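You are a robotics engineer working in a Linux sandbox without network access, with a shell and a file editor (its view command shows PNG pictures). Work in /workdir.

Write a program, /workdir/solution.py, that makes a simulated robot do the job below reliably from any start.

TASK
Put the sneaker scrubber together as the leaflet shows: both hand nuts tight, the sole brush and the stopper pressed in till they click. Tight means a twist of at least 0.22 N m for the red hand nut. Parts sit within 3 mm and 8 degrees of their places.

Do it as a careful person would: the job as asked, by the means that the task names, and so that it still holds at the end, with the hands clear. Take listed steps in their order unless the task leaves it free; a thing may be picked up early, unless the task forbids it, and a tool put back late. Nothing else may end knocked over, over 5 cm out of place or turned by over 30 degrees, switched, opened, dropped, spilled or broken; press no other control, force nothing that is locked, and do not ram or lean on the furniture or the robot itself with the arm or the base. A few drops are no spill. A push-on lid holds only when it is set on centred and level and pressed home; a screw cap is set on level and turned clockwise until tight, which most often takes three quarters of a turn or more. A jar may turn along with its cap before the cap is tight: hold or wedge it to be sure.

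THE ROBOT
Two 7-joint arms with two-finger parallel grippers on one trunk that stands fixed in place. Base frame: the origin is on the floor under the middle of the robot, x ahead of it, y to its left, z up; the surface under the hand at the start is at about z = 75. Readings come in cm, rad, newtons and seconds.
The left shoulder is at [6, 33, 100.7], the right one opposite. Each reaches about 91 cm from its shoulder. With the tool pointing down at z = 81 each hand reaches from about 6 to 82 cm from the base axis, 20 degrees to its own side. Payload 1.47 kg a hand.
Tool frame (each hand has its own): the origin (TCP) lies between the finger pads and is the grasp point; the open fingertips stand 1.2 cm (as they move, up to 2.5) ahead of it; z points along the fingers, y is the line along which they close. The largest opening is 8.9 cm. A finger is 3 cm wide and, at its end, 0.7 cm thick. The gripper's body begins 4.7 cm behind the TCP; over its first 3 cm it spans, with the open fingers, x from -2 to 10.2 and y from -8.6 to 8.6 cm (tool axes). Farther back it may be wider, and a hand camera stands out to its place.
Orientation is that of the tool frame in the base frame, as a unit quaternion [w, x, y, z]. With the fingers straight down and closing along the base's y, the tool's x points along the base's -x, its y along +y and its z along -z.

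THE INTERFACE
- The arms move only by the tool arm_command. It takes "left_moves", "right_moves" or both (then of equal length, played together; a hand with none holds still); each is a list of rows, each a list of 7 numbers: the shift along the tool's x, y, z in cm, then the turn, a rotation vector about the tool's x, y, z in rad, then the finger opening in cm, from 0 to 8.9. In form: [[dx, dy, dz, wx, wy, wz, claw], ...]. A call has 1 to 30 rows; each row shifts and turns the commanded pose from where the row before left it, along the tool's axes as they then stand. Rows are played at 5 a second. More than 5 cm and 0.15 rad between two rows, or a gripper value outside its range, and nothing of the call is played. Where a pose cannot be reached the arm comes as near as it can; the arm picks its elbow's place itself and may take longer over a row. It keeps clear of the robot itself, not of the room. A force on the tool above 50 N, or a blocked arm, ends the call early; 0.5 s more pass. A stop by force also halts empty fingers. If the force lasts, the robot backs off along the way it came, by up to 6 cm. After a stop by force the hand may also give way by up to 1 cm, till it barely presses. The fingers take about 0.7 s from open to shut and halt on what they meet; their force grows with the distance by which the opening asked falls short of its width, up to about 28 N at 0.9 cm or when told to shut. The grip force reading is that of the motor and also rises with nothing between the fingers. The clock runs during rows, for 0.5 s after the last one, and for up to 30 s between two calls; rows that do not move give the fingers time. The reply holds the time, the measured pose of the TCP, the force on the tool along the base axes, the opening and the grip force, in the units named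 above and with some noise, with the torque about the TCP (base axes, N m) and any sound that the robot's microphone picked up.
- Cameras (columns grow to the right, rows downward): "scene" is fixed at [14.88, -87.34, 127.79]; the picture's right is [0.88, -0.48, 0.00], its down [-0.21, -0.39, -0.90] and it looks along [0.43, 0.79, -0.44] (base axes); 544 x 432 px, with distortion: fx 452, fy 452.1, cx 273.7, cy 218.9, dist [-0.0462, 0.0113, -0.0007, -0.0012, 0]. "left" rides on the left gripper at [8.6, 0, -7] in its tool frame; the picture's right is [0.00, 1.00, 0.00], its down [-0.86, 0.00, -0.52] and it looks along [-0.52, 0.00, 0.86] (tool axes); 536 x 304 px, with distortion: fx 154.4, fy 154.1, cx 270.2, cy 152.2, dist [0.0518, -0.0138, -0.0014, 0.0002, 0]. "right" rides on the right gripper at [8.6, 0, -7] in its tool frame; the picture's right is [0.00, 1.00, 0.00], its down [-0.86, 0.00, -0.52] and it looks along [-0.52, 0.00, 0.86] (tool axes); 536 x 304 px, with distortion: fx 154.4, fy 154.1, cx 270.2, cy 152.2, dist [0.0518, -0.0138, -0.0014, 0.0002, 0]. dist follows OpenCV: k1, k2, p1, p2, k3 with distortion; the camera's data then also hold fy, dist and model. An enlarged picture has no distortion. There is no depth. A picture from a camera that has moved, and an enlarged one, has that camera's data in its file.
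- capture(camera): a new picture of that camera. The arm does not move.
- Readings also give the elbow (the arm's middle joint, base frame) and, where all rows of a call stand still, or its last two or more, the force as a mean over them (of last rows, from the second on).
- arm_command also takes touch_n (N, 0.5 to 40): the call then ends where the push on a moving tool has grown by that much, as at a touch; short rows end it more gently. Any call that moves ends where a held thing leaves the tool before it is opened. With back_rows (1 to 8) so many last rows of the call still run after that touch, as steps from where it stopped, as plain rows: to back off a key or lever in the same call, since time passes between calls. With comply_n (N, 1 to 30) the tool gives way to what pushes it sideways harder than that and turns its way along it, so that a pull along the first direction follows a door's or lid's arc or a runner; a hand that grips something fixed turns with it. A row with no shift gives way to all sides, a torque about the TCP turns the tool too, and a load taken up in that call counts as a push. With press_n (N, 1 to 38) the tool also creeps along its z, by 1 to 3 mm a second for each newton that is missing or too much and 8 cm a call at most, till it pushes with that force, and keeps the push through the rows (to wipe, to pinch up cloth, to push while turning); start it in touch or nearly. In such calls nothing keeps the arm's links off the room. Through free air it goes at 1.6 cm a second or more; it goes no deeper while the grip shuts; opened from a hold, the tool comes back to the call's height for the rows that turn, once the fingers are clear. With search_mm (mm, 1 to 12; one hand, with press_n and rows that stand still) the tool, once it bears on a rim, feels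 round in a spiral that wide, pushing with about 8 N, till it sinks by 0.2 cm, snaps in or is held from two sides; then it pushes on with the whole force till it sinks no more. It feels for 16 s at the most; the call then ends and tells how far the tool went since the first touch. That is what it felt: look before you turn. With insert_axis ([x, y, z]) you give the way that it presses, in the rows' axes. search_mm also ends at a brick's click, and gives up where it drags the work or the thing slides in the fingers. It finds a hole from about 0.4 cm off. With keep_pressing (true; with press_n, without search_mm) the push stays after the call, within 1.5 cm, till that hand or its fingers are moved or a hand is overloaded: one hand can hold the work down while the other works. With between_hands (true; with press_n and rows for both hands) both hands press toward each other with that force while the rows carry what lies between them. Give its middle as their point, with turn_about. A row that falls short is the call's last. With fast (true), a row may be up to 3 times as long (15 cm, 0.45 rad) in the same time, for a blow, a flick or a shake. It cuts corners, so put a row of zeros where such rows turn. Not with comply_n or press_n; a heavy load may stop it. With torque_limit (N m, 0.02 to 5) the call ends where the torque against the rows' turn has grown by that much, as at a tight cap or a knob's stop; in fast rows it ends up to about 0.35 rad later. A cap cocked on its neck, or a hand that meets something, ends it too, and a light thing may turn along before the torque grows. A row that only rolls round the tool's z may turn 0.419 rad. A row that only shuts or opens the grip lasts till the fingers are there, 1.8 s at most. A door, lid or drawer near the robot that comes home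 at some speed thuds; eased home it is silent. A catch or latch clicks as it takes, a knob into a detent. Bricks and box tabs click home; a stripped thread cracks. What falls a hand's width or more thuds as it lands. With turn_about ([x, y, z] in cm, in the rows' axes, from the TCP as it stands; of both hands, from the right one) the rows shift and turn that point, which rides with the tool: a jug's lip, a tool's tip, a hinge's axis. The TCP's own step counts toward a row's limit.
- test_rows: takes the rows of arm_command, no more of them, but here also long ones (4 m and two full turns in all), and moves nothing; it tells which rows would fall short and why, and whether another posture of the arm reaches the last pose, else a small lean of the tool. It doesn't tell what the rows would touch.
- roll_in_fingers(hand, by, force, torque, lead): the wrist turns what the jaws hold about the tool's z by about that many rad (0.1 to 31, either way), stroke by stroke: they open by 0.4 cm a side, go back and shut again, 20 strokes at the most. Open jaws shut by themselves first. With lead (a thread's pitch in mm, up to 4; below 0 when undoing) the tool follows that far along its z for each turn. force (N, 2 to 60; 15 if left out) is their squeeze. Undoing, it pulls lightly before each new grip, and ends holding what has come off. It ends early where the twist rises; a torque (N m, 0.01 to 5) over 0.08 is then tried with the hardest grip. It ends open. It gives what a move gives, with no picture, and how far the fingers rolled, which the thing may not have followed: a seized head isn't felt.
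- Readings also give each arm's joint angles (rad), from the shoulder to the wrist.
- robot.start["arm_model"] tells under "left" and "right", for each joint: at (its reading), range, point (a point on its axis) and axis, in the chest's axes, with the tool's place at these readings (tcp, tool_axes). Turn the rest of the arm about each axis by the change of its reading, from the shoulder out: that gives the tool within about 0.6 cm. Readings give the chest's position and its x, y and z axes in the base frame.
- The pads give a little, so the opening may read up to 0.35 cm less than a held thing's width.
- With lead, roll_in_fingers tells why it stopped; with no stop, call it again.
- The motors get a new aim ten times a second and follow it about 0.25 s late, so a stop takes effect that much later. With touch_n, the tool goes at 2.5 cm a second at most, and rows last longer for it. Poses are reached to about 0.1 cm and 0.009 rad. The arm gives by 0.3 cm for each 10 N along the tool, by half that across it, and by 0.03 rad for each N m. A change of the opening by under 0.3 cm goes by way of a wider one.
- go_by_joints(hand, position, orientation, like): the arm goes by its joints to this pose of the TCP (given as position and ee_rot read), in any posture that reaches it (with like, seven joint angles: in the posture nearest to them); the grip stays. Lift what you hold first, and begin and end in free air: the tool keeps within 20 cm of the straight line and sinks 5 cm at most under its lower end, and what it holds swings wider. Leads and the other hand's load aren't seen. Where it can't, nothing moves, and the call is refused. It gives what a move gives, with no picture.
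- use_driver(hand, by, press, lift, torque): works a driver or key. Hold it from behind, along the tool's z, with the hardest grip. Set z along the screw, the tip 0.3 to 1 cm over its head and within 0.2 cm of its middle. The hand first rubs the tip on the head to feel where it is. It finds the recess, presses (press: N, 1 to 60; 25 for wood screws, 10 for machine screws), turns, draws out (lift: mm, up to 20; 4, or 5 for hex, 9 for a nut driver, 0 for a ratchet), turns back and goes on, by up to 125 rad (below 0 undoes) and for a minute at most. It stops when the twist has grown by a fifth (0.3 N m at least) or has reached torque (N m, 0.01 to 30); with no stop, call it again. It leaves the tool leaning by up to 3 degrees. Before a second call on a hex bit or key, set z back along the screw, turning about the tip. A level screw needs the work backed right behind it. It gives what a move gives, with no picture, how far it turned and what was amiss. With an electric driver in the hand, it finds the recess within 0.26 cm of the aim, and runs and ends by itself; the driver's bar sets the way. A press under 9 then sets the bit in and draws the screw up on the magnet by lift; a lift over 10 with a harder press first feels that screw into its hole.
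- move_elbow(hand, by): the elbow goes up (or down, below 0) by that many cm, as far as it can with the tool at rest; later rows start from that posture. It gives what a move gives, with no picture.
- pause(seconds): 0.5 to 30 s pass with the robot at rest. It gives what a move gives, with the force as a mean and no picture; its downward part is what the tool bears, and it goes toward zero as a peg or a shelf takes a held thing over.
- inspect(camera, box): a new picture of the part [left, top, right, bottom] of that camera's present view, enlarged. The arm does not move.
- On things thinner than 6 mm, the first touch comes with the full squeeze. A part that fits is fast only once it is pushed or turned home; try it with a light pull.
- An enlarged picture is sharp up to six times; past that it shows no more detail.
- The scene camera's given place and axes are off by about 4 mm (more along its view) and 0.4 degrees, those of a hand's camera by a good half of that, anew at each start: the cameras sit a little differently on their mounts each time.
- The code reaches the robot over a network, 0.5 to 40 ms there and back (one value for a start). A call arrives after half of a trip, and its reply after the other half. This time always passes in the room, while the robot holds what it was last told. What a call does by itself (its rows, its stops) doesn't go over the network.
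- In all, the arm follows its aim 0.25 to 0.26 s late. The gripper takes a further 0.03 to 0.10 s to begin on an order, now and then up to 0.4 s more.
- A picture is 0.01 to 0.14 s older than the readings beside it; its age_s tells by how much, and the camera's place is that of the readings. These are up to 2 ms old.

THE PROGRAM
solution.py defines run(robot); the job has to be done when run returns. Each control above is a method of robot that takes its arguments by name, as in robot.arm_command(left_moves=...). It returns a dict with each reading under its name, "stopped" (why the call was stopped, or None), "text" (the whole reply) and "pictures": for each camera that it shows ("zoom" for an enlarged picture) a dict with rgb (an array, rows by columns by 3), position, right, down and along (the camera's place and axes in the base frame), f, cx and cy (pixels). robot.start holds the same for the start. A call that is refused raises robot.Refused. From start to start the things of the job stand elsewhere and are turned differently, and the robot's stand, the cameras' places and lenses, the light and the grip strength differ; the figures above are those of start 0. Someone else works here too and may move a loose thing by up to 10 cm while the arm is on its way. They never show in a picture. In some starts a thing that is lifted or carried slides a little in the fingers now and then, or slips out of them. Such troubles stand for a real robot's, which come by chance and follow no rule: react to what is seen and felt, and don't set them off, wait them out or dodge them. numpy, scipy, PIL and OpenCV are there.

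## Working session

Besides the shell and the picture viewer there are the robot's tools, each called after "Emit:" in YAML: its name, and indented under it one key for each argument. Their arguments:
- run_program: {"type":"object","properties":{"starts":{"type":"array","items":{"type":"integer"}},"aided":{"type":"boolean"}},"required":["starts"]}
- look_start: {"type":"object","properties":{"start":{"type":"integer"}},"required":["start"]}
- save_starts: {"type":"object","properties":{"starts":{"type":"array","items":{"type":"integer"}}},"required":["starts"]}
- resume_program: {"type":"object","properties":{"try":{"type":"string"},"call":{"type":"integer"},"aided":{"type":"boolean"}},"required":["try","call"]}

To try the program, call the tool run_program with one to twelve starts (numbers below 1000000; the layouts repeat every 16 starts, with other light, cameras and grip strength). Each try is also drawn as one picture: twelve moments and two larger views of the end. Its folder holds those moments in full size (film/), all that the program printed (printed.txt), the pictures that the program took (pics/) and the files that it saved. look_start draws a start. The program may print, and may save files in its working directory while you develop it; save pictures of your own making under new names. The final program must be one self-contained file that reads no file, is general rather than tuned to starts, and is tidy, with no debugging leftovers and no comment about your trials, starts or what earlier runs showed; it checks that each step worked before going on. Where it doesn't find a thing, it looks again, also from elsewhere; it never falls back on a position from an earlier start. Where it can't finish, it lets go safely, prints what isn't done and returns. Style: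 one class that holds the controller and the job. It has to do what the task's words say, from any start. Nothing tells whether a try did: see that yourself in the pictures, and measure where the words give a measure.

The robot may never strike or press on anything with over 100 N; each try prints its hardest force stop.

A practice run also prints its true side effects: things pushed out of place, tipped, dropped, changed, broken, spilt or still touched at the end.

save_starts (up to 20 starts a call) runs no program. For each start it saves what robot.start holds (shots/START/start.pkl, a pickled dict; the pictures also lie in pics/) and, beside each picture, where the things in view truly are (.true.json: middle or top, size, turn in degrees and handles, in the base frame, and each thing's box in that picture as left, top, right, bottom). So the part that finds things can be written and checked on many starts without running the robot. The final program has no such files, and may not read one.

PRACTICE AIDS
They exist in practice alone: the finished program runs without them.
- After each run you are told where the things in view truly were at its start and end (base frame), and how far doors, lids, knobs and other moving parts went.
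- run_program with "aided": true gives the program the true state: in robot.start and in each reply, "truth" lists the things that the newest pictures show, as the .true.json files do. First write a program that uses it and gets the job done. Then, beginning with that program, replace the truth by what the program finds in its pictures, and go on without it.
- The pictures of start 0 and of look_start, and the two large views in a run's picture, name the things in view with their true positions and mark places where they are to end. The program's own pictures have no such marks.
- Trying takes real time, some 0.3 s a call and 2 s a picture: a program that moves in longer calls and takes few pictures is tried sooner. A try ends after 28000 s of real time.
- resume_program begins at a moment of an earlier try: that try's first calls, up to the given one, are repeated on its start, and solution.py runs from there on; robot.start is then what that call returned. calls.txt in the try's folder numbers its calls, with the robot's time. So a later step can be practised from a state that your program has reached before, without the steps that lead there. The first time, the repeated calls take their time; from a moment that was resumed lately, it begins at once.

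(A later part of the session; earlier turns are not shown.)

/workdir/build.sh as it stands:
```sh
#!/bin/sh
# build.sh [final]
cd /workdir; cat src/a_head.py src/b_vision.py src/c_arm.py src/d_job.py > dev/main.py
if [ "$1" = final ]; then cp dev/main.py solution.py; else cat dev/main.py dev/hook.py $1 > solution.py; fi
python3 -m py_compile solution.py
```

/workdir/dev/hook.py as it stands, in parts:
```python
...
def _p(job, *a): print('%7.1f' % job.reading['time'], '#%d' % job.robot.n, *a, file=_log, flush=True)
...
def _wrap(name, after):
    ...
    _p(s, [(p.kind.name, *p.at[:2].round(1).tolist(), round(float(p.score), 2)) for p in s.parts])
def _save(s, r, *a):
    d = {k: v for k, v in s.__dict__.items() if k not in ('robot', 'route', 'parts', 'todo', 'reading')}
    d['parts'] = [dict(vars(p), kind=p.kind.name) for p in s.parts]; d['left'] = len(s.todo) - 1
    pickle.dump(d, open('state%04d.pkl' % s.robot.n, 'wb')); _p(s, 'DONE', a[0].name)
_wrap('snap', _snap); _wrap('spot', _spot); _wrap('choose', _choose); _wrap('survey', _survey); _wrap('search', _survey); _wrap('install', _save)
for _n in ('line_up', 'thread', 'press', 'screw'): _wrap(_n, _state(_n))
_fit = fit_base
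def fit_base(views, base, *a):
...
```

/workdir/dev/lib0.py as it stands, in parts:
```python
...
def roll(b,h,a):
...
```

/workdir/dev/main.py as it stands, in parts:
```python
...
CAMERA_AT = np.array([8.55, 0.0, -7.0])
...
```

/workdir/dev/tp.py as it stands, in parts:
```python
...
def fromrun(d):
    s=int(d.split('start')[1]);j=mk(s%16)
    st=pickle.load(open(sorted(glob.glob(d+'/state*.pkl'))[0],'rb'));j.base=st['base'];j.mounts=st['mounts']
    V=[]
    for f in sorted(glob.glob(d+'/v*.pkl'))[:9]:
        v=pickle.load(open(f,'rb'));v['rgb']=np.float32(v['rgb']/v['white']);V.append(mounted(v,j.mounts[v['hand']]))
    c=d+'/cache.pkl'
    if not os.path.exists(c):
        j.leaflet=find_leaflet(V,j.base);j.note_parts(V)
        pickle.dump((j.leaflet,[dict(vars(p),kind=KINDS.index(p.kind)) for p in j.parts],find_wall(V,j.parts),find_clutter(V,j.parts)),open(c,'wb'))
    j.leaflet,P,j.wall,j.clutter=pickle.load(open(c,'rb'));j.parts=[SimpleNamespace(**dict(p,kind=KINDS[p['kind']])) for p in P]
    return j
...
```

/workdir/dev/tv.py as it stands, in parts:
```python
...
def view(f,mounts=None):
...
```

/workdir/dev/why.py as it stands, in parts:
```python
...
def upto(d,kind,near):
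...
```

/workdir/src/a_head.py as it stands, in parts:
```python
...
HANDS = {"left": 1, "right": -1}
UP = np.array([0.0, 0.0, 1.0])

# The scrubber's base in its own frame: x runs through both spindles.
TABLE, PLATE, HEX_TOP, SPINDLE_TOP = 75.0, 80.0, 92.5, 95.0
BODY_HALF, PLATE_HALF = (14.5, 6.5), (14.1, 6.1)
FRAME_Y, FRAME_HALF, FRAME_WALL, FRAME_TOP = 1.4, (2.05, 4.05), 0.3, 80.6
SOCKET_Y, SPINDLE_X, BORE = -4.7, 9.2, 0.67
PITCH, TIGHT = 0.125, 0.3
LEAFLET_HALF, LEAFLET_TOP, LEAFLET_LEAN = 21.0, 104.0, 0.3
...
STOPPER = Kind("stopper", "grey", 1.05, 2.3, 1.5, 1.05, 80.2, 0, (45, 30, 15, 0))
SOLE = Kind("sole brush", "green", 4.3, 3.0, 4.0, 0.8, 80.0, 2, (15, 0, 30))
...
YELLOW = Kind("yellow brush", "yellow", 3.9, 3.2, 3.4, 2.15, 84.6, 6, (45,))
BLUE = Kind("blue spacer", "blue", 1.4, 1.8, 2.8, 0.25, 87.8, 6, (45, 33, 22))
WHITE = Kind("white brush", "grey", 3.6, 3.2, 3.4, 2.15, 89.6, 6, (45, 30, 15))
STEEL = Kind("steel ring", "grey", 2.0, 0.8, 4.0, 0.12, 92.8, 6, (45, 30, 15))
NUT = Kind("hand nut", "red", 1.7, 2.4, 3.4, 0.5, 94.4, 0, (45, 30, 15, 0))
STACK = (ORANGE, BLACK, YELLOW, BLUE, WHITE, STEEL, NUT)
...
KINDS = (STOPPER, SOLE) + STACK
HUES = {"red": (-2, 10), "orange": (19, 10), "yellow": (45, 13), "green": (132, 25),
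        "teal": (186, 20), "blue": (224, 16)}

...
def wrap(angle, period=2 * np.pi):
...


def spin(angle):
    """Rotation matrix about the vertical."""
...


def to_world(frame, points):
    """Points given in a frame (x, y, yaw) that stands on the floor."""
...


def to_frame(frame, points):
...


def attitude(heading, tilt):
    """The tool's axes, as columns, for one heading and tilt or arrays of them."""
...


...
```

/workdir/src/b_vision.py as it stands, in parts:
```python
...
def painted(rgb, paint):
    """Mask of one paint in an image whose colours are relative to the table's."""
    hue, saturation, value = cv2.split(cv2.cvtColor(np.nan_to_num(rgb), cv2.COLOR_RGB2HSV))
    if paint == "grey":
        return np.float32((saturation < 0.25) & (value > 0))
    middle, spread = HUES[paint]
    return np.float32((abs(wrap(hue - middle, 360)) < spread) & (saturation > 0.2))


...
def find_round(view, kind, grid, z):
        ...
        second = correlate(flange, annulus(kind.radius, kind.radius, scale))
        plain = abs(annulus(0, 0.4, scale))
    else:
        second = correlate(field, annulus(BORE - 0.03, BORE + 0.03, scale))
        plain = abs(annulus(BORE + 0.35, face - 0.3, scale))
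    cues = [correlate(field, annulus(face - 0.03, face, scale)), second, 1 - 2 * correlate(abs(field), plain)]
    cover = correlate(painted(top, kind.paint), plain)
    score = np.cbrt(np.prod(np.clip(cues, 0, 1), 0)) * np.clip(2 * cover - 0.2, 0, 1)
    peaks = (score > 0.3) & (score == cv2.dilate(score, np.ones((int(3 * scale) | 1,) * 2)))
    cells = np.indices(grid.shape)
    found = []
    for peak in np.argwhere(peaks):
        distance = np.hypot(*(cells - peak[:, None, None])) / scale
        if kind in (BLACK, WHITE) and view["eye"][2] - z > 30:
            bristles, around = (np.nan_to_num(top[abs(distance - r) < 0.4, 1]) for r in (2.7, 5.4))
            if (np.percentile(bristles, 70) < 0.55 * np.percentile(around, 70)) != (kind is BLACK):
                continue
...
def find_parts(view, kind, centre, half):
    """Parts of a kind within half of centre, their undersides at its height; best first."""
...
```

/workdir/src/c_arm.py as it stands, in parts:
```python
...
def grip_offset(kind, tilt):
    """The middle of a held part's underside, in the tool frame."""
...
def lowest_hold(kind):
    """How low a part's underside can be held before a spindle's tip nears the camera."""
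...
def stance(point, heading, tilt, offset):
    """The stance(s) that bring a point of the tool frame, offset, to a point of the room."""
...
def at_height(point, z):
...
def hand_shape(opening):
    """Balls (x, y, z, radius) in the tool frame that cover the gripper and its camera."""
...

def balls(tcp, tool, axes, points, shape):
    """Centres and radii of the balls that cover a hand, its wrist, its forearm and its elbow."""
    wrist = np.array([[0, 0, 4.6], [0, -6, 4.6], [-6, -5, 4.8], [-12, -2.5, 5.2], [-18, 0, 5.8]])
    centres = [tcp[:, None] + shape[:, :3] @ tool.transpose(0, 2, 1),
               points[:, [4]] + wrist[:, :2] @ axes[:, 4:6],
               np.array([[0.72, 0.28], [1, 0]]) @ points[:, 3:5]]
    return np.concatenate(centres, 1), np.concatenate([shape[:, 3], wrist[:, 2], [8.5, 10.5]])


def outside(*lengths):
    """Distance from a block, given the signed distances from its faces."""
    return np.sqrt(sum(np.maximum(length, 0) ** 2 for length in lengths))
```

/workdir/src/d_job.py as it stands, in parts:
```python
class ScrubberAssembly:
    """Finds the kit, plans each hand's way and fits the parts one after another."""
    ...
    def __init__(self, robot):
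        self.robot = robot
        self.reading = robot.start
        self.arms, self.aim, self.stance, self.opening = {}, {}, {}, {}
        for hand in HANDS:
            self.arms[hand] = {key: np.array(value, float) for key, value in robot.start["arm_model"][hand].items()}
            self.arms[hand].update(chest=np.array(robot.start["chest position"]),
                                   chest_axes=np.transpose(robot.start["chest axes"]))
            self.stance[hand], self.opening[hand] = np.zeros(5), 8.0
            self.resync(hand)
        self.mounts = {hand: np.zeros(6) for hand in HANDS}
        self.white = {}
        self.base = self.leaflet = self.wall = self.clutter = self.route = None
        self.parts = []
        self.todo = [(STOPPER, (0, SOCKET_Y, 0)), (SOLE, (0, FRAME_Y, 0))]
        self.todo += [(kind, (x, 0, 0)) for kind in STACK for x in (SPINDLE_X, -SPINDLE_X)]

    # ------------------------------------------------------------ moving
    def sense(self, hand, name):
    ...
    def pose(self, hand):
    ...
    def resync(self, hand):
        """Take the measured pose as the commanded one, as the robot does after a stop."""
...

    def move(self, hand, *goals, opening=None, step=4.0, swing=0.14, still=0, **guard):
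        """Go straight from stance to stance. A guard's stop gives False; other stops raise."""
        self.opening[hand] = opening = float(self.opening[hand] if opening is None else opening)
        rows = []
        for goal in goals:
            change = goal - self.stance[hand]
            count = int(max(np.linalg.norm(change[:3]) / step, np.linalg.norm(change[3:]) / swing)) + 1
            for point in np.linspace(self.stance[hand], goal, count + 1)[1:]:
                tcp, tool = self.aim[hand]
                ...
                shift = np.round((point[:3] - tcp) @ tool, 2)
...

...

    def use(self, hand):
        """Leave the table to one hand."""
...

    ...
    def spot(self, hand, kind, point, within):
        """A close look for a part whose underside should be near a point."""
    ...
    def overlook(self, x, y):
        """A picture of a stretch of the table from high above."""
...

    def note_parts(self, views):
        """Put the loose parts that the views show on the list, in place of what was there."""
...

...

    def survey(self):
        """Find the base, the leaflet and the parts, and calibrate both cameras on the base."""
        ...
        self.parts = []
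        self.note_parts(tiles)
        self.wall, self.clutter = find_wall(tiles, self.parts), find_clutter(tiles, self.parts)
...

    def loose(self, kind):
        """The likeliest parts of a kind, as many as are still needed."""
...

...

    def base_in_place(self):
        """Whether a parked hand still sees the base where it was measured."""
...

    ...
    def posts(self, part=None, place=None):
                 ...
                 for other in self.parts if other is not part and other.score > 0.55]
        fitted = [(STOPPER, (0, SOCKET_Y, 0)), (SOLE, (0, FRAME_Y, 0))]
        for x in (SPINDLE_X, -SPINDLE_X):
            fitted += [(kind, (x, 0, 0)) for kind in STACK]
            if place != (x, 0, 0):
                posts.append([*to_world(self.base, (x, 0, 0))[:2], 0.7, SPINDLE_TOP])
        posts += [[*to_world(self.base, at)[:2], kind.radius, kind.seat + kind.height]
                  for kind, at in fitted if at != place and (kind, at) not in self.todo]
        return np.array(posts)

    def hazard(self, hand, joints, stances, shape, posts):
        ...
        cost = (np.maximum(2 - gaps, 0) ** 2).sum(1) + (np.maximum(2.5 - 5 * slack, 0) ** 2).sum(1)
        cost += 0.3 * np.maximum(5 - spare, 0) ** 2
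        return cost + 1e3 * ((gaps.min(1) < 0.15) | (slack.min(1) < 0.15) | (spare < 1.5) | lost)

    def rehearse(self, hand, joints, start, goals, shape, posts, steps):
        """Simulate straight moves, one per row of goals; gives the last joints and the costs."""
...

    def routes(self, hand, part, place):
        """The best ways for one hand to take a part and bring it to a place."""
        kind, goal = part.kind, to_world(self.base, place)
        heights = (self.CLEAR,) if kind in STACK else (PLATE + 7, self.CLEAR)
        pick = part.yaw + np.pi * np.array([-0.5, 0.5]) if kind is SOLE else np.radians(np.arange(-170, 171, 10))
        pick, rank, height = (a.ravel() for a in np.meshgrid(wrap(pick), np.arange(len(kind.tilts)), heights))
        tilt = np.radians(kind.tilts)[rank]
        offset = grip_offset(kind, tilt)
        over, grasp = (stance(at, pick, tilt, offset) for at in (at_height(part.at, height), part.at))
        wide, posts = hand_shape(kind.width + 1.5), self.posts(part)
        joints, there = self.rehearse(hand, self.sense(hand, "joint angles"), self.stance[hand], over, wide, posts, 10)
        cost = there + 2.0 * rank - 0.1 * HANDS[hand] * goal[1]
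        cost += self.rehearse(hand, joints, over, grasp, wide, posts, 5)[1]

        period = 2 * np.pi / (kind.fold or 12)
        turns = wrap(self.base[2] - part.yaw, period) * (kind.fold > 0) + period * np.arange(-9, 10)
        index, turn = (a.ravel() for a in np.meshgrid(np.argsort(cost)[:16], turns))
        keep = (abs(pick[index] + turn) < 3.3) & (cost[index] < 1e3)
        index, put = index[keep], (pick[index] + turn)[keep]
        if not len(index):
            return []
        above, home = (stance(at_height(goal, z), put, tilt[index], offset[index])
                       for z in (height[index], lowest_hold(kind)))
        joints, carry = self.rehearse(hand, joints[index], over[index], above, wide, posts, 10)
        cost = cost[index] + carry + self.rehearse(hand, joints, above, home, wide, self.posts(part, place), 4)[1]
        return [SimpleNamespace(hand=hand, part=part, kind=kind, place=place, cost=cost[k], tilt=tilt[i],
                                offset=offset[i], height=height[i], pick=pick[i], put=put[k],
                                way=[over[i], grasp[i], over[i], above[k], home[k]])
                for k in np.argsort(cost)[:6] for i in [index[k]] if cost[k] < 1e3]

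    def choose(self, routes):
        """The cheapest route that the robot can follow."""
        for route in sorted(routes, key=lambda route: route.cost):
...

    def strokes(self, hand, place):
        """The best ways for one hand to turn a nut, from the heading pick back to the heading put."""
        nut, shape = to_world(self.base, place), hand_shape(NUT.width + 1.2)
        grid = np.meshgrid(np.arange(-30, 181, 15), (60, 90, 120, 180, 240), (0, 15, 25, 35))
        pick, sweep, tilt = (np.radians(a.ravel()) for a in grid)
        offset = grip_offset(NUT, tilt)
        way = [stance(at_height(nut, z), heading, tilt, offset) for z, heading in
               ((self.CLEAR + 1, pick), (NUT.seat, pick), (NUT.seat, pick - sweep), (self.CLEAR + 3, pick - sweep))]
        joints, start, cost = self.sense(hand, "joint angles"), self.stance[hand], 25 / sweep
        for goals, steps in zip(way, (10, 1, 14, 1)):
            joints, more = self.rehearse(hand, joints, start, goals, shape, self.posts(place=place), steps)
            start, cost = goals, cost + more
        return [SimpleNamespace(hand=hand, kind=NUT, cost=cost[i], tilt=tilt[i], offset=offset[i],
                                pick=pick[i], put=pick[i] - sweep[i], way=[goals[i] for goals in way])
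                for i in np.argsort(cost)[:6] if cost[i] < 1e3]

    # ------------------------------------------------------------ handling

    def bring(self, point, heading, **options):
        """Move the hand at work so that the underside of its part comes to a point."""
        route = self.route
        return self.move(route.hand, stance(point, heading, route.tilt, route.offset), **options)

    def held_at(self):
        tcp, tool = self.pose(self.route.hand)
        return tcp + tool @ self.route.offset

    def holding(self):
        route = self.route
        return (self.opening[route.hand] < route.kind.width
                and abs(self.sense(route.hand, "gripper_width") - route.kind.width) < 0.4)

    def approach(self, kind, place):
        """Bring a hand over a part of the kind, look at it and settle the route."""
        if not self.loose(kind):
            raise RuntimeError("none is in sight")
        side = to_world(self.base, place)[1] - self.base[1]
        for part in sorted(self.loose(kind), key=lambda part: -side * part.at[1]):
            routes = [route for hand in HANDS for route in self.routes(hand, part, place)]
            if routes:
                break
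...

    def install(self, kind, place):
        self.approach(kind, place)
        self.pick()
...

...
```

```bash
cd /workdir && cp -r src src_014 && python3 - <<'E'
def sub(f,*pairs):
    s=open(f).read()
    for a,b in pairs:
        assert s.count(a)==1,(a,s.count(a))
        s=s.replace(a,b)
    open(f,'w').write(s)
def between(f,a,b,new):
    s=open(f).read();i=s.index(a);k=s.index(b,i) if b else len(s)
    open(f,'w').write(s[:i]+new+s[k:])
open('dev/ed.py','w').write('''def sub(f,*pairs):
    s=open(f).read()
    for a,b in pairs:
        assert s.count(a)==1,(a,s.count(a))
        s=s.replace(a,b)
    open(f,'w').write(s)
def between(f,a,b,new):
    s=open(f).read();i=s.index(a);k=s.index(b,i) if b else len(s)
    open(f,'w').write(s[:i]+new+s[k:])
J='src/d_job.py'
''')
between('src/c_arm.py','def balls','def outside','''def balls(tcp, tool, axes, points, shape):
    """Centres and radii of the balls that cover a hand, its wrist, its forearm and its elbow."""
    wrist = np.array([[0, 2, 4.6], [0, -2, 4.6], [0, -6, 4.6], [-6, -5, 4.8], [-12, -2.5, 5.2], [-18, 0, 5.8]])
    links = np.array([[0, 0.45, 0.55, 3.8], [0.72, 0.28, 0, 8.5], [1, 0, 0, 10.5]])
    centres = [tcp[:, None] + shape[:, :3] @ tool.transpose(0, 2, 1),
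               points[:, [4]] + wrist[:, :2] @ axes[:, 4:6], links[:, :3] @ points[:, [3, 4, 6]]]
    return np.concatenate(centres, 1), np.concatenate([shape[:, 3], wrist[:, 2], links[:, 3]])


''')
sub('src/a_head.py',('''HUES = {"red": (-2, 10), "orange": (19, 10), "yellow": (45, 13), "green": (132, 25),
        "teal": (186, 20), "blue": (224, 16)}''','''STEPS = [(STOPPER, (0, SOCKET_Y, 0)), (SOLE, (0, FRAME_Y, 0))]
STEPS += [(kind, (x, 0, 0)) for kind in STACK for x in (SPINDLE_X, -SPINDLE_X)]

# Hue, its spread, and the least saturation.
PAINTS = {"red": (-2, 10, 0.35), "orange": (19, 10, 0.3), "yellow": (45, 13, 0.3),
          "green": (132, 25, 0.2), "teal": (186, 20, 0.2), "blue": (224, 16, 0.25)}'''))
sub('src/b_vision.py',("middle, spread = HUES[paint]","middle, spread, least = PAINTS[paint]"),("(saturation > 0.2))","(saturation > least))"),("(score > 0.3)","(score > 0.25)"))
J='src/d_job.py'
sub(J,('''        self.parts = []
        self.todo = [(STOPPER, (0, SOCKET_Y, 0)), (SOLE, (0, FRAME_Y, 0))]
        self.todo += [(kind, (x, 0, 0)) for kind in STACK for x in (SPINDLE_X, -SPINDLE_X)]
''','''        self.parts, self.todo = [], list(STEPS)
        self.turned = {}
'''))
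between(J,'    def move(','    def use(','''    def move(self, hand, *goals, opening=None, step=4.0, swing=0.14, still=0, exact=True, **guard):
        """Go straight from stance to stance. A guard's stop gives False; other stops raise."""
        self.opening[hand] = opening = float(self.opening[hand] if opening is None else opening)
        rows = []
        for goal in goals:
            change = goal - self.stance[hand]
            count = int(max(np.linalg.norm(change[:3]) / step, np.linalg.norm(change[3:]) / swing)) + 1
            for point in np.linspace(self.stance[hand], goal, count + 1)[1:]:
                tcp, tool = self.aim[hand]
                # The robot rounds each row, so the remainder is carried into the next one.
                shift = np.round((point[:3] - tcp) @ tool, 2)
                turn = np.round(Rotation.from_matrix(tool.T @ attitude(*point[3:])).as_rotvec(), 3)
                self.aim[hand] = tcp + tool @ shift, tool @ Rotation.from_rotvec(turn).as_matrix()
                rows.append([*shift.tolist(), *turn.tolist(), opening])
            self.stance[hand] = np.array(goal)
        rows += [[0.0] * 6 + [opening]] * still
        heard = ""
        for first in range(0, len(rows), 30):
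            self.reading = self.robot.arm_command(**{hand + "_moves": rows[first:first + 30]}, **guard)
            heard = self.reading["text"] = heard + self.reading["text"]
            stopped = self.reading["stopped"]
            if stopped or "out of reach" in heard:
                self.resync(hand)
                if "asked" in stopped if stopped else not exact:
                    return False
                raise RuntimeError(stopped or "a pose was out of reach")
        return True

    def rise(self, hand, z, **options):
        """Lift the TCP straight up to z, or as near as the arm gets, unless it is higher already."""
        goal = self.stance[hand].copy()
        goal[2] = z
        return self.stance[hand][2] >= z or self.move(hand, goal, exact=False, **options)

    def park(self, hand):
        """Bring an empty hand out of the way, with its elbow tucked in and its wrist mid-range."""
        home = np.array([46.0, 31.0 * HANDS[hand], 110.0, 0.0, 0.5])
        tool = attitude(*home[3:])
        if abs(self.stance[hand] - home).max() < 0.3:
            return
        self.rise(hand, 104.0)
        if self.stance[hand][2] < self.CLEAR + 3:
            raise RuntimeError(f"the {hand} hand does not get clear of the spindles")
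        try:
            self.reading = self.robot.go_by_joints(
                hand=hand, position=home[:3].tolist(), like=self.PARK_JOINTS,
                orientation=np.roll(Rotation.from_matrix(tool).as_quat(), 1).tolist())
        except self.robot.Refused:
            self.move(hand, home)
        self.stance[hand], self.aim[hand] = home, (home[:3], tool)
        if self.reading["stopped"]:
            self.resync(hand)
            raise RuntimeError(self.reading["stopped"])

''')
between(J,'    def note_parts(','    def survey(','''    def plausible(self, part):
        """Whether a part can lie where it seems to: not in the leaflet's print or in the base."""
        along, across, height = to_frame(self.base, part.at)
        behind, aside, _ = to_frame(self.leaflet, part.at)
        if abs(along) > BODY_HALF[0] or abs(across) > BODY_HALF[1]:
            return height == TABLE and (behind < 0 or abs(aside) > LEAFLET_HALF)
        fixture = np.hypot(abs(along) - SPINDLE_X, across) < 4 or np.hypot(along, across - SOCKET_Y) < 1.5
        return height == PLATE and not fixture

    def note_parts(self, views, levels):
        """Put the loose parts that the views show on the list, in place of what was there."""
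        def overlap(one, other):
            return np.linalg.norm(one.at - other.at) < 0.7 * (one.kind.radius + other.kind.radius)

        found = [part for view in views for kind in KINDS if self.needed(kind) for z in levels
                 for part in find_parts(view, kind, at_height(view["eye"] - [1, 0, 0], z), (15, 27))]
        fresh = []
        for part in sorted(found, key=lambda part: -part.score):
            if part.score > 0.45 and self.plausible(part) and not any(overlap(part, other) for other in fresh):
                fresh.append(part)
        self.parts = fresh + [part for part in self.parts if not any(overlap(part, other) for other in fresh)]

''')
sub(J,("self.note_parts(tiles)","self.note_parts(tiles, [TABLE])"))
between(J,'    def loose(','    def base_in_place(','''    def needed(self, kind):
        return sum(wanted is kind and place not in self.turned for wanted, place in self.todo)

    def loose(self, kind):
        """The likeliest parts of a kind, as many as are still needed."""
        parts = sorted((part for part in self.parts if part.kind is kind), key=lambda part: -part.score)
        return parts[:self.needed(kind)]

    def forget(self, part):
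        self.parts = [other for other in self.parts if other is not part]
        self.last_seen = part.at

    def search(self, kind):
        """Look over the table, from where a part was last seen outwards, until none of a kind is missing."""
        near = np.clip(self.last_seen[:2], (36, -42), (76, 30))
        spots = [(x, y) for x in (36, 50, 63, 76) for y in (-42, -18, 6, 30)]
        for x, y in [near] + sorted(spots, key=lambda spot: np.linalg.norm((spot - near) * [2, 1])):
            if len(self.loose(kind)) == self.needed(kind):
                break
            self.note_parts([self.overlook(x, y)], [TABLE, PLATE])
        for hand in HANDS:
            self.park(hand)

''')
sub(J,("        self.turned = {}\n","        self.turned, self.last_seen = {}, np.array([55.0, 0.0])\n"),
('''        fitted = [(STOPPER, (0, SOCKET_Y, 0)), (SOLE, (0, FRAME_Y, 0))]
        for x in (SPINDLE_X, -SPINDLE_X):
            fitted += [(kind, (x, 0, 0)) for kind in STACK]
            if place != (x, 0, 0):
                posts.append([*to_world(self.base, (x, 0, 0))[:2], 0.7, SPINDLE_TOP])
''','''        posts += [[*to_world(self.base, at)[:2], 0.7, SPINDLE_TOP] for kind, at in STEPS if kind is NUT and at != place]
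'''),("for kind, at in fitted if","for kind, at in STEPS if"))
between(J,'    def routes(','    def choose(','''    def routes(self, hand, part, place):
        """The best ways for one hand to take a part and bring it to a place."""
        kind, goal = part.kind, to_world(self.base, place)
        heights = (self.CLEAR,) if kind in STACK else (PLATE + 7, self.CLEAR)
        pick = part.yaw + np.pi * np.array([-0.5, 0.5]) if kind is SOLE else np.radians(np.arange(-170, 171, 5))
        pick, tilt, height = (a.ravel() for a in np.meshgrid(wrap(pick), np.radians(kind.tilts), heights))
        offset, compromise = grip_offset(kind, tilt), np.radians(kind.tilts[0]) - tilt
        over = stance(at_height(part.at, height), pick, tilt + np.clip(compromise, 0, 0.25), offset)
        low, grasp = (stance(part.at + z * UP, pick, tilt, offset) for z in (4, 0))
        wide, posts = hand_shape(kind.width + 1.3), self.posts(part)
        joints, cost = self.rehearse(hand, self.sense(hand, "joint angles"), self.stance[hand], over, wide, posts, 10)
        lowered, descent = self.rehearse(hand, joints, over, low, wide, posts, 5)
        cost += descent + self.rehearse(hand, lowered, low, grasp, wide, posts, 2)[1]
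        cost += 8 * abs(compromise) - 0.1 * HANDS[hand] * goal[1]

        period = 2 * np.pi / (kind.fold or 12)
        turns = wrap(self.base[2] - part.yaw, period) * (kind.fold > 0) + period * np.arange(-9, 10)
        index, turn = (a.ravel() for a in np.meshgrid(np.argsort(cost)[:32], turns))
        keep = (abs(pick[index] + turn) < 3.3) & (cost[index] < 1e3)
        index, put = index[keep], (pick[index] + turn)[keep]
        if not len(index):
            return []
        above, home = (stance(at_height(goal, z), put, tilt[index], offset[index])
                       for z in (height[index], lowest_hold(kind)))
        joints, carry = self.rehearse(hand, joints[index], over[index], above, wide, posts, 10)
        cost = cost[index] + carry + self.rehearse(hand, joints, above, home, wide, self.posts(part, place), 4)[1]
        return [SimpleNamespace(hand=hand, part=part, kind=kind, place=place, cost=cost[k], tilt=tilt[i],
                                offset=offset[i], pick=pick[i], put=put[k], over=over[i], low=low[i], above=above[k],
                                way=[over[i], low[i], grasp[i], over[i], above[k], home[k]])
                for k in np.argsort(cost)[:12] for i in [index[k]] if cost[k] < 1e3]

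''')
sub('src/a_head.py',("(45, 33, 22))","(45, 35, 28, 24, 20))"),("94.4, 0, (45, 30, 15, 0))","94.4, 0, (45, 30, 22, 15, 8, 0))"),
 ("89.6, 6, (45, 30, 15))","89.6, 6, (45, 30, 22, 15))"),("92.8, 6, (45, 30, 15))","92.8, 6, (45, 30, 22, 15, 8))"))
E
./build.sh; python3 -m dev.tp runs/014*
```

```text
_start16 16 48.0 sole r 7 [30 68 -5]; hand r 2 [30 15 15]; scr r [ 25  75 -45]; scr r [ 35  75 -15] 6
_start17 16 53.0 sole l 7 [30 22  6]; scr r [ 25  75 -45]; scr l [ 15  45 -75] 7
_start20 16 53.0 blue l 8 [20 10 64]; scr r [   0  120 -120]; scr l [   0    0 -180] 6
_start23 16 48.0 blue r 6 [ 35  95 144]; scr r [   0  120 -120]; scr r [   0  135 -105] 7
_start25 16 49.0 blue r 8 [ 24 -30   5]; scr r [   0  120 -120]; scr l [   0   45 -195] 7
_start27 16 53.0 blue r 20 [ 20   0 -14]; hand r 4 [22 15 15]; scr r [   0  120 -120]; scr l [ 15  45 -75] 8
_start28 16 48.0 blue r 9 [ 20 -35 -93]; hand r 6 [15 45 45]; scr r [   0  135 -105]; scr r [   0  120 -120] 7
_start30 16 48.0 hand r 25 [ 15 -35  55]; scr r [   0  105 -135]; scr r [ 35  90 -30] 7
```

```bash
cd /workdir && sed -i 's/(45, 35, 28, 24, 20))/(45, 35, 28, 22, 18, 15))/; s/(45, 30, 22, 15, 8, 0))/(45, 30, 22, 18, 15, 12, 6, 0))/' src/a_head.py && ./build.sh && cat > dev/why2.py <<'E'
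from dev.why import *
def show(j,part,place):
    R=sorted([r for h in HANDS for r in j.routes(h,part,place)],key=lambda r:r.cost);seen=set()
    for r in R:
        key=(r.hand,r.tilt,r.pick)
        if key in seen or len(seen)>3: continue
        seen.add(key)
        q,st=j.sense(r.hand,'joint angles'),j.stance[r.hand];o=''
        for g,n in zip(r.way[:3],(10,5,2)):
            q,c=j.rehearse(r.hand,q,st,g[None],hand_shape(r.kind.width+1.3),j.posts(part),n);st=g
            G,sl,sp,lost=j.dbg;G=G[:,0]
            o+=f' | c{c[0]:3.0f} '+' '.join(f'{names[a]}{G[a].argmin()}:{G[a].min():.1f}' for a in range(6) if G[a].min()<2)+f' j{sl.argmin()+1} {sl.min():.2f} sp {sp[0]:4.1f}'
        print(r.hand[0],round(r.cost),np.degrees([r.tilt,r.pick,r.put]).round(),o)
for d,k,xy in (('27',BLUE,(76,0)),('28',BLUE,(62,-13)),('30',NUT,(77,-16)),('25',BLUE,(75,-9)),('20',BLUE,(68,0))):
    j,p=upto('runs/014_start'+d,k,xy)
    for x in (1,-1): show(j,p,(x*SPINDLE_X,0,0));print()
E
python3 -m dev.why2
```

```text
[65.99 -1.01  4.71] [84.  -4.  -0.1]
r 21 [ 22.   0. -14.]  | c  2  j4 1.20 sp  4.4 | c  3  j2 0.89 sp  2.2 | c 14 post18:0.2 base6:1.2 j2 0.83 sp  2.1
r 22 [22.  5. -9.]  | c  1  j4 1.24 sp  5.0 | c  2  j2 0.91 sp  2.5 | c 15 post18:0.2 base15:0.9 j2 0.85 sp  2.4
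r 22 [ 22.  -5. -19.]  | c  2  j4 1.14 sp  3.8 | c  3  j2 0.86 sp  1.8 | c 14 post18:0.3 base6:0.9 j2 0.80 sp  1.8
r 23 [18. 15.  1.]  | c  1  j4 1.21 sp  4.5 | c  4  j2 0.89 sp  1.6 | c 15 post27:0.3 base15:0.6 j2 0.83 sp  1.6

r 23 [22.  0. 46.]  | c  2  j4 1.20 sp  4.4 | c  3  j2 0.89 sp  2.2 | c 14 post18:0.2 base6:1.2 j2 0.83 sp  2.1
l 23 [22.  0. 46.]  | c  2  j4 1.19 sp  4.3 | c  3  j2 0.88 sp  2.0 | c 16 post18:0.2 base6:1.2 j2 0.82 sp  2.0
r 24 [22.  5. 51.]  | c  1  j4 1.24 sp  5.0 | c  2  j2 0.91 sp  2.5 | c 15 post18:0.2 base15:0.9 j2 0.85 sp  2.4
r 24 [22. -5. 41.]  | c  2  j4 1.14 sp  3.8 | c  3  j2 0.86 sp  1.8 | c 14 post18:0.3 base6:0.9 j2 0.80 sp  1.8

[49.56 -6.66  1.68] [67.5 -7.5  0. ]
r 10 [ 15. -30. -28.]  | c  1  j4 1.38 sp 14.7 | c  0 leaf24:1.9 j2 1.27 sp 14.9 | c  3 post26:1.9 base6:1.1 leaf24:0.7 j2 1.21 sp 14.9
r 10 [ 15. -35. -33.]  | c  2  j4 1.42 sp 13.8 | c  0  j2 1.28 sp 14.5 | c  3 post8:1.8 base6:0.9 leaf24:1.0 j2 1.21 sp 14.6
r 10 [15. 55. 57.]  | c  1  j4 1.23 sp 18.0 | c  0  j4 1.24 sp 17.6 | c  4 post26:1.4 base15:0.6 leaf3:1.4 j4 1.24 sp 17.7
r 10 [15. 50. 52.]  | c  1  j4 1.19 sp 18.7 | c  0  j4 1.23 sp 18.0 | c  4 post32:1.2 base15:0.8 leaf3:1.5 j4 1.22 sp 18.1

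r 8 [15. 50. 52.]  | c  1  j4 1.19 sp 18.7 | c  0  j4 1.23 sp 18.0 | c  4 post32:1.2 base15:0.8 leaf3:1.5 j4 1.22 sp 18.1
r 8 [15. 55. 57.]  | c  1  j4 1.23 sp 18.0 | c  0  j4 1.24 sp 17.6 | c  4 post26:1.4 base15:0.6 leaf3:1.4 j4 1.24 sp 17.7
r 8 [ 15. -30. -88.]  | c  1  j4 1.38 sp 14.7 | c  0 leaf24:1.9 j2 1.27 sp 14.9 | c  3 post26:1.9 base6:1.1 leaf24:0.7 j2 1.21 sp 14.9
r 8 [ 15. -35. -93.]  | c  2  j4 1.42 sp 13.8 | c  0  j2 1.28 sp 14.5 | c  3 post8:1.8 base6:0.9 leaf24:1.0 j2 1.21 sp 14.6

[66.58 -7.54  4.71] [83.   -9.   -0.05]
r 18 [12. 45. 45.]  | c  1  j4 1.21 sp  4.6 | c  2 base9:1.7 j4 1.03 sp  2.7 | c 12 post32:0.6 base15:0.2 leaf3:0.9 j2 0.98 sp  2.8
r 18 [12. 40. 40.]  | c  1  j4 1.26 sp  5.2 | c  2 post23:1.5 base9:1.8 leaf24:1.8 j2 1.04 sp  2.9 | c 12 post32:0.4 base15:0.4 leaf24:0.6 j2 0.99 sp  3.0

r 21 [12. 40. 40.]  | c  1  j4 1.26 sp  5.2 | c  2 post23:1.5 base9:1.8 leaf24:1.8 j2 1.04 sp  2.9 | c 12 post32:0.4 base15:0.4 leaf24:0.6 j2 0.99 sp  3.0
r 21 [12. 45. 45.]  | c  1  j4 1.21 sp  4.6 | c  2 base9:1.7 j4 1.03 sp  2.7 | c 12 post32:0.6 base15:0.2 leaf3:0.9 j2 0.98 sp  2.8
r 24 [12. 35. 35.]  | c  1  j4 1.29 sp  5.6 | c  3 post23:1.0 base9:2.0 leaf24:1.4 j2 1.05 sp  3.1 | c 14 post32:0.3 base15:0.6 leaf24:0.3 j2 0.99 sp  3.2
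r 27 [ 15. -35.  25.]  | c  3  j4 1.02 sp  2.6 | c  3 post23:1.6 leaf24:1.6 j2 0.92 sp  2.1 | c 15 post32:0.2 base6:0.5 leaf24:0.4 j2 0.86 sp  2.2

[61.02 -5.99  4.71] [80.5  -6.   -0.08]
r 6 [ 22. -25. -50.]  | c  2  j4 1.28 sp  5.4 | c  0  j2 0.99 sp  4.4 | c  2 post23:1.1 leaf24:1.2 j2 0.93 sp  4.4
r 6 [ 22. -30. -55.]  | c  2  j4 1.20 sp  4.4 | c  1  j2 0.96 sp  3.9 | c  2 post23:1.2 leaf24:1.4 j2 0.90 sp  3.9
r 7 [ 45.  65. 100.]  | c  1  j4 1.41 sp  7.2 | c  0 leaf7:1.9 j2 1.20 sp  8.7 | c  7 post26:1.3 base16:0.4 leaf7:0.8 j2 1.11 sp  8.3
r 7 [ 28. -35. -60.]  | c  2  j4 1.20 sp  4.5 | c  0  j2 0.96 sp  4.3 | c  3 post23:0.5 leaf12:1.3 j2 0.90 sp  4.2

r 8 [ 22. -25.  10.]  | c  2  j4 1.28 sp  5.4 | c  0  j2 0.99 sp  4.4 | c  2 post23:1.1 leaf24:1.2 j2 0.93 sp  4.4
r 8 [ 22. -30.   5.]  | c  2  j4 1.20 sp  4.4 | c  1  j2 0.96 sp  3.9 | c  2 post23:1.2 leaf24:1.4 j2 0.90 sp  3.9
r 8 [ 45.  65. 100.]  | c  1  j4 1.41 sp  7.2 | c  0 leaf7:1.9 j2 1.20 sp  8.7 | c  7 post26:1.3 base16:0.4 leaf7:0.8 j2 1.11 sp  8.3
r 9 [ 28. -35.   0.]  | c  2  j4 1.20 sp  4.5 | c  0  j2 0.96 sp  4.3 | c  3 post23:0.5 leaf12:1.3 j2 0.90 sp  4.2

[54.97  1.16  4.57] [73.   -6.5   0.05]
r 7 [ 22. -40. -46.]  | c  2  j3 0.88 sp  3.8 | c  0  j3 0.66 sp  5.2 | c  2 post23:1.4 base7:1.7 leaf12:1.1 j3 0.64 sp  5.3
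r 8 [ 22. -25. -91.]  | c  2  j2 1.31 sp  6.4 | c  0  j2 1.02 sp  6.3 | c  2 post23:0.6 leaf12:1.5 j2 0.96 sp  6.3
r 8 [ 18. -30. -36.]  | c  2  j4 1.22 sp  4.6 | c  0  j2 0.99 sp  5.1 | c  2 post23:1.4 leaf24:1.0 j2 0.94 sp  5.2
r 8 [ 22. -20. -86.]  | c  2  j2 1.35 sp  7.4 | c  0  j2 1.04 sp  6.9 | c  3 post23:0.6 leaf24:1.4 j2 0.99 sp  6.9

l 8 [22.  5. 59.]  | c  2  j2 1.44 sp  9.7 | c  0  j2 1.10 sp  8.1 | c  4 post23:0.6 leaf24:1.0 j2 1.04 sp  8.0
l 8 [22. 10. 64.]  | c  2  j2 1.41 sp  8.9 | c  0 post30:1.9 j2 1.08 sp  7.6 | c  4 post23:0.6 leaf24:1.0 j2 1.02 sp  7.6
l 9 [22.  0. 54.]  | c  1  j2 1.47 sp 10.4 | c  0  j2 1.12 sp  8.5 | c  4 post23:0.6 leaf24:1.0 j2 1.06 sp  8.4
r 9 [ 22. -40.  14.]  | c  2  j3 0.88 sp  3.8 | c  0  j3 0.66 sp  5.2 | c  2 post23:1.4 base7:1.7 leaf12:1.1 j3 0.64 sp  5.3
```

```bash
cd /workdir && python3 - <<'E'
from dev.ed import *
sub(J,('''        cost += 0.3 * np.maximum(5 - spare, 0) ** 2
        return cost + 1e3 * ((gaps.min(1) < 0.15) | (slack.min(1) < 0.15) | (spare < 1.5) | lost)''',
'''        cost += 0.3 * np.maximum(5 - spare, 0) ** 2 + 20 * np.maximum(0.5 - gaps.min(1), 0)
        return cost + BARRED * ((gaps.min(1) < -0.15) | (slack.min(1) < 0.15) | (spare < 1.2) | lost)'''),
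("(cost[index] < 1e3)","(cost[index] < BARRED)"),("if cost[k] < 1e3]","if cost[k] < BARRED]"))
sub('src/a_head.py',("UP = np.array([0.0, 0.0, 1.0])\n","UP = np.array([0.0, 0.0, 1.0])\nTURN = 2 * np.pi\nBARRED = 1e3  # the cost of a way that cannot be taken\n"))
between(J,'    def strokes(',None,'''    def strokes(self, hand, place):
        """The best ways for one hand to turn a nut, from the heading pick back to the heading put."""
        nut, shape = to_world(self.base, place), hand_shape(NUT.width + 1.2)
        grid = np.meshgrid(np.arange(-30, 181, 15), (60, 90, 120, 180), (0, 15, 25, 35))
        pick, sweep, tilt = (np.radians(a.ravel()) for a in grid)
        offset = grip_offset(NUT, tilt)
        way = [stance(at_height(nut, z), heading, tilt, offset) for z, heading in
               ((self.CLEAR + 1, pick), (NUT.seat, pick), (NUT.seat, pick - sweep), (self.CLEAR + 3, pick - sweep))]
        joints, start, cost = self.sense(hand, "joint angles"), self.stance[hand], 25 / sweep
        for goals, steps in zip(way, (10, 1, 14, 1)):
            joints, more = self.rehearse(hand, joints, start, goals, shape, self.posts(place=place), steps)
            start, cost = goals, cost + more
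        return [SimpleNamespace(hand=hand, part=None, kind=NUT, place=place, cost=cost[i], tilt=tilt[i],
                                offset=offset[i], pick=pick[i], put=pick[i] - sweep[i],
                                way=[goals[i] for goals in way])
                for i in np.argsort(cost)[:6] if cost[i] < BARRED]

    # ------------------------------------------------------------ handling

    def bring(self, point, heading, **options):
        """Move the hand at work so that the underside of its part comes to a point."""
        route = self.route
        return self.move(route.hand, stance(point, heading, route.tilt, route.offset), **options)

    def target(self, z):
        return at_height(to_world(self.base, self.route.place), z)

    def held_at(self):
        tcp, tool = self.pose(self.route.hand)
        return tcp + tool @ self.route.offset

    def holding(self):
        route = self.route
        return (self.opening[route.hand] < route.kind.width
                and abs(self.sense(route.hand, "gripper_width") - route.kind.width) < 0.45)

    def approach(self, kind, place):
        """Bring a hand over a part of the kind, look at it and settle the route."""
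        if not self.loose(kind):
            raise RuntimeError("none is in sight")
        side = to_world(self.base, place)[1] - self.base[1]
        for part in sorted(self.loose(kind), key=lambda part: -side * part.at[1]):
            routes = [route for hand in HANDS for route in self.routes(hand, part, place)]
            if routes:
                break
        self.forget(part)
        self.route = route = self.choose(routes)
        self.move(route.hand, route.over, opening=kind.width + 1.3, still=3)
        seen = self.spot(route.hand, kind, part.at, 4.0)
        if not seen or seen.score < 0.4:
            raise RuntimeError("it is not where it was")
        self.route = self.choose(self.routes(route.hand, seen, place))

    def pick(self):
        """Go down over the part, make sure that it is still there, and grip it."""
        route = self.route
        hand, kind, part = route.hand, route.kind, route.part
        self.move(hand, route.over, route.low, step=3, still=3)
        seen = self.spot(hand, kind, part.at, 1.2)
        if not seen or seen.score < 0.3 or (kind.fold and abs(wrap(seen.yaw - part.yaw, TURN / kind.fold)) > 0.12):
            raise RuntimeError("it is not where it was")
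        if kind.fold == 6 or np.linalg.norm(seen.at - part.at) > 0.3:
            part.at = seen.at
        if not self.bring(part.at, route.pick, step=0.4, still=3, touch_n=5):
            raise RuntimeError("the hand met something")
        self.move(hand, opening=0, still=3)
        if not self.holding():
            raise RuntimeError("the grip missed")
        tcp, tool = self.pose(hand)
        route.offset = (part.at - tcp) @ tool * [1, 0, 1]

    def line_up(self):
        """Hover just over the place, and measure how the part sits in the fingers."""
        route = self.route
        hand, kind = route.hand, route.kind
        z = SPINDLE_TOP + 1.0 if kind in STACK else PLATE + 2.0
        if not self.bring(self.target(z + 2), route.put, step=2.0):
            raise RuntimeError("the hand met something")
        if not self.bring(self.target(z), route.put, step=0.5, still=4, touch_n=6) or not self.holding():
            raise RuntimeError("it has slid in the fingers")
        seen = self.spot(hand, kind, self.held_at(), 1.2)
        if seen and (kind.fold == 6 or np.linalg.norm(seen.at - self.held_at()) > 0.35):
            tcp, tool = self.pose(hand)
            route.offset = (seen.at - tcp) @ tool
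        if seen and kind.fold == 6:
            route.put += wrap(self.base[2] - seen.yaw, TURN / 6)
        self.bring(self.target(z - 0.3), route.put, step=0.3, still=2, touch_n=6)

    def thread(self):
        """Lower a bored part down its spindle, easing it wherever it catches."""
        route = self.route
        low, nudge, twist = lowest_hold(route.kind), np.zeros(3), 0.0
        for attempt in range(1, 9):
            for z, step, force in ((max(low - 0.3, HEX_TOP - 1), 0.25, 6), (low - 0.2, 0.45, 8)):
                if self.held_at()[2] > z and not self.bring(self.target(z) + nudge, route.put + twist,
                                                            step=step, still=1, touch_n=force):
                    break
            height = self.held_at()[2]
            if not self.holding():
                raise RuntimeError("it slipped out of the fingers")
            if height < low + 0.2:
                return
            if height > SPINDLE_TOP - 0.6:
                nudge = 0.07 * np.sqrt(attempt) * spin(2.4 * attempt)[:, 0]
            else:
                nudge, twist = np.zeros(3), np.radians(4) * (attempt // 2) * (-1) ** attempt
            self.bring(self.target(height + 0.4) + nudge, route.put + twist, step=0.2)
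        raise RuntimeError("it does not go down the spindle")

    def press(self):
        """Push the stopper or the sole brush home until it clicks."""
        route = self.route
        hand = route.hand
        self.bring(self.target(route.kind.seat - 0.5), route.put, step=0.12, still=2, touch_n=10)
        if "snap" not in self.reading["text"]:
            self.reading = self.robot.arm_command(**{hand + "_moves": [[0.0] * 7] * 3}, press_n=15, search_mm=5,
                                                  insert_axis=(-self.aim[hand][1][2]).tolist())
            self.resync(hand)
        if "snap" not in self.reading["text"]:
            raise RuntimeError("it did not click")

    def release(self):
        route = self.route
        width = max(route.kind.width + 1.2, min(self.sense(route.hand, "gripper_width") + 0.4, 8.9))
        self.move(route.hand, opening=width, still=1)
        self.rise(route.hand, self.CLEAR + 4, step=2.5)

    def seated(self):
        """Whether the part is seen on its spindle, from where the hand is or from beside that."""
        route = self.route
        for turn in (0.0, 0.3, -0.3):
            self.move(route.hand, self.stance[route.hand] + [0, 0, 6 * abs(turn), turn, 0], still=2, exact=False)
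            if self.spot(route.hand, route.kind, self.target(route.kind.seat), 0.6):
                return True
        return False

    def sweep(self, heading, sink=0.0, swing=0.13, **options):
        """Swing the hand round the nut to a heading, ending at the height that its thread has reached."""
        route, start = self.route, self.stance[self.route.hand]
        z = max(NUT.seat - PITCH * self.turned[route.place] / TURN, NUT.seat - 0.85) - sink
        count = int(abs(heading - start[3]) / swing) + 1
        begin = start[3], start[2] + (attitude(*start[3:]) @ route.offset)[2]
        headings, heights = np.linspace(begin, (heading, z), count + 1)[1:].T
        return self.move(route.hand, *stance(self.target(heights), headings, route.tilt, route.offset), **options)

    def stroke(self, start, end, limit):
        """Grip the nut at one heading and turn it to another; False if its twist stops the hand."""
        route = self.route
        hand, turned = route.hand, self.turned[route.place]
        self.sweep(start, still=1)
        self.move(hand, opening=0, still=1)
        if not self.holding():
            del self.turned[route.place]
            raise RuntimeError("the nut is not on the spindle")
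        sink = PITCH * (start - end) / TURN + 0.08 * (turned < TURN)
        free = self.sweep(end, sink, 0.13 if turned < 5.2 * TURN else 0.06, torque_limit=limit)
        self.turned[route.place] = max(turned + start - self.stance[hand][3], 0.0)
        self.move(hand, opening=NUT.width + 1.2, still=1)
        return free

    def screw(self, place):
        """Turn a nut down for as long as the arm's posture stays good; True once it is tight."""
        self.route = route = self.choose([stroke for hand in HANDS for stroke in self.strokes(hand, place)])
        hand = route.hand
        self.move(hand, route.way[0], opening=NUT.width + 1.2)
        if not self.move(hand, route.way[1], step=0.5, still=2, touch_n=5):
            raise RuntimeError("the hand met something")
        stops, postures = 0, []
        while stops < 2 and (stops or not postures or abs(postures[-1] - postures[0]).max() < 0.25):
            if self.turned[place] > 12 * TURN:
                raise RuntimeError("the nut does not tighten")
            stops = 0 if self.stroke(route.pick, route.put, TIGHT) else stops + 1
            postures += [self.sense(hand, "joint angles")] * (stops == 0)
        if stops and self.turned[place] < 4 * TURN:
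            self.stroke(route.put, route.pick, 3 * TIGHT)
            raise RuntimeError("the nut jammed before it was down")
        self.release()
        self.park(hand)
        return stops == 2

    def put_back(self):
        """Return a part that is still in the fingers to where it lay, unless it is caught."""
        route = self.route
        if route.part and self.holding() and self.rise(route.hand, route.above[2], step=0.5, touch_n=12):
            self.move(route.hand, route.over, route.low, step=3)
            self.bring(route.part.at, route.pick, step=0.3, touch_n=4)

    def clear_hands(self):
        """After a setback, empty the hand at work and park both, as far as that can be done."""
        steps = [self.put_back, self.release] if self.route else []
        for step in steps + [lambda hand=hand: self.park(hand) for hand in HANDS]:
            try:
                step()
            except (RuntimeError, self.robot.Refused) as setback:
                print(f"Clearing the hands: {setback}")

    # ------------------------------------------------------------ the job

    def fit(self, kind, place):
        """Fetch a part and put it in its place; a nut is only set on its spindle's tip."""
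        self.search(kind)
        self.approach(kind, place)
        self.pick()
        route = self.route
        self.move(route.hand, route.over, route.above, step=3)
        self.line_up()
        if kind in STACK:
            self.thread()
        else:
            self.press()
        self.release()
        if kind in STACK and not self.seated():
            raise RuntimeError("it is not seen on its spindle")
        self.route = None

    def install(self, kind, place):
        for hand in HANDS:
            self.park(hand)
        if self.base is None or not self.base_in_place():
            self.survey()
        if place in self.turned:
            return self.screw(place)
        self.fit(kind, place)
        if kind is NUT:
            self.turned[place] = 0.0
        return kind is not NUT

    def work(self):
        for hand in HANDS:
            self.rise(hand, 111.0)
        setbacks = 0
        while self.todo and setbacks < 8:
            self.route = None
            try:
                if self.install(*self.todo[0]):
                    self.todo.pop(0)
                    setbacks = 0
            except (RuntimeError, self.robot.Refused) as setback:
                print(f"{self.todo[0][0].name}: {setback}")
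                setbacks += 1
                self.clear_hands()
        self.route = None
        self.clear_hands()


def run(robot):
    job = ScrubberAssembly(robot)
    job.work()
    print("Not done: " + ", ".join(kind.name for kind, _ in job.todo) if job.todo else "The scrubber is assembled.")
''')
sub(J,('''        if not self.bring(self.target(z + 2), route.put, step=2.0):
            raise RuntimeError("the hand met something")
''','''        self.bring(self.target(z + 1.5), route.put, step=1.5)
'''),("        self.route = None\n\n    def install","\n    def install"))
for f in ('src/a_head.py',J):
    s=open(f).read().replace('2 * np.pi','TURN').replace('TURN = TURN','TURN = 2 * np.pi');open(f,'w').write(s)
sub('dev/hook.py',("def _save(s, r, *a):\n","def _save(s, r, *a):\n    if not r: return\n"),("_wrap('search', _survey); ","_wrap('note_parts', _survey); "),("_wrap('survey', _survey); ",""),
("_fit = fit_base","""def _bring(s, r, *a):
    if not r: _p(s, '     stop at', s.held_at() - s.target(0), 'F', s.sense(s.route.hand, 'force'))
_wrap('bring', _bring)
_wrap('sweep', lambda s, r, *a: len(a) > 1 and _p(s, '   sweep %.2f' % (s.turned[s.route.place] / TURN), 'z %.2f' % s.held_at()[2], 'T', s.sense(s.route.hand, 'ft_torque'), 'F', s.sense(s.route.hand, 'force'), 'w', s.sense(s.route.hand, 'gripper_width'), s.sense(s.route.hand, 'joint angles')))
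_fit = fit_base"""))
sub('dev/tp.py',("j.note_parts(V)","j.note_parts(V,[TABLE])"))
E
./build.sh; python3 -m dev.tp runs/014*
```

```text
_start16 16 48.0 sole r 7 [30 68 -5]; hand r 2 [30 15 15]; scr r [ 25  75 -45]; scr r [ 35  75 -15] 7
_start17 16 53.0 sole l 7 [30 22  6]; scr r [ 25  75 -45]; scr l [ 15  45 -75] 8
_start20 16 53.0 blue l 8 [22  5 59]; scr r [   0   75 -105]; scr l [   0    0 -180] 7
_start23 16 48.0 blue r 6 [ 35  95 144]; scr r [   0   60 -120]; scr r [   0   75 -105] 8
_start25 16 49.0 blue r 8 [ 22 -25  10]; scr r [   0   60 -120]; scr l [   0  -15 -195] 7
_start27 16 53.0 blue r 20 [18  5 -9]; hand r 4 [22 15 15]; scr r [ 15  75 -45]; scr l [ 15  45 -75] 8
_start28 16 48.0 blue r 8 [15 50 52]; hand r 5 [18 40 40]; scr r [   0   75 -105]; scr r [   0   60 -120] 8
_start30 16 48.0 hand r 20 [12 40 40]; scr r [   0   60 -120]; scr r [ 35  90 -30] 7
```

```bash
cd /workdir && python3 - <<'E'
from dev.ed import *
between(J,'        stops, postures = 0, []','        if stops and self.turned','''        stops, postures = 0, []
        while stops < 2:
            if self.turned[place] > 12 * TURN:
                raise RuntimeError("the nut does not tighten")
            stops = 0 if self.stroke(route.pick, route.put, TIGHT) else stops + 1
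            if not stops:
                postures.append(self.sense(hand, "joint angles"))
                if np.ptp(postures, axis=0).max() > 0.2:
                    break
''')
between(J,'    def seated(','    def sweep(','''    def seated(self):
        """Whether the part is seen on its spindle from straight above."""
        route = self.route
        for z in (112.5, 116.0, 120.0):
            self.move(route.hand, stance(self.target(z), route.put, route.tilt, CAMERA_AT), still=2, exact=False)
            if self.spot(route.hand, route.kind, self.target(route.kind.seat), 0.6):
                return True
        return False

''')
E
./build.sh; cat > dev/moved.py <<'E'
from dev.tp import *
import copy
rng=np.random.default_rng(0);bad=0;n=0
for d in sys.argv[2:]:
  for it in range(int(sys.argv[1])):
    j=fromrun(d);i=rng.integers(16)
    for _ in range(i):
        k,pl=j.todo[0];side=to_world(j.base,pl)[1]-j.base[1]
        j.forget(sorted(j.loose(k),key=lambda p:-side*p.at[1])[0]);j.todo.pop(0)
    k,pl=j.todo[0];side=to_world(j.base,pl)[1]-j.base[1];p=sorted(j.loose(k),key=lambda p:-side*p.at[1])[0]
    for _ in range(200):
        at=p.at+rng.uniform(4,10)*spin(rng.uniform(0,7))[:,0]
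        a,b,_=to_frame(j.base,at);be,asd,_=to_frame(j.leaflet,at);D,g=j.clutter
        gap=min([outside(abs(a)-14.5,abs(b)-6.5),outside(-be,abs(asd)-21),j.wall-at[1],at[0]-26,90-np.hypot(*at[:2]),map_coordinates(D,((at[:2]-g.origin)*g.scale)[:,None],order=1)[0]]+[np.linalg.norm(o.at-at)-o.kind.radius for o in j.parts if o is not p])-k.radius
        if gap>2: break
    p.at=at;n+=1
    R=[r for h in HANDS for r in j.routes(h,p,pl)]
    if not R: bad+=1;print(d[-2:],k.name,at[:2],'base',j.base,'leaf',j.leaflet,'gap %.1f'%gap,flush=True)
print(bad,n)
E
nohup python3 -m dev.moved 60 runs/014* > moved.txt 2>&1 &
```

```text
(no output)
```

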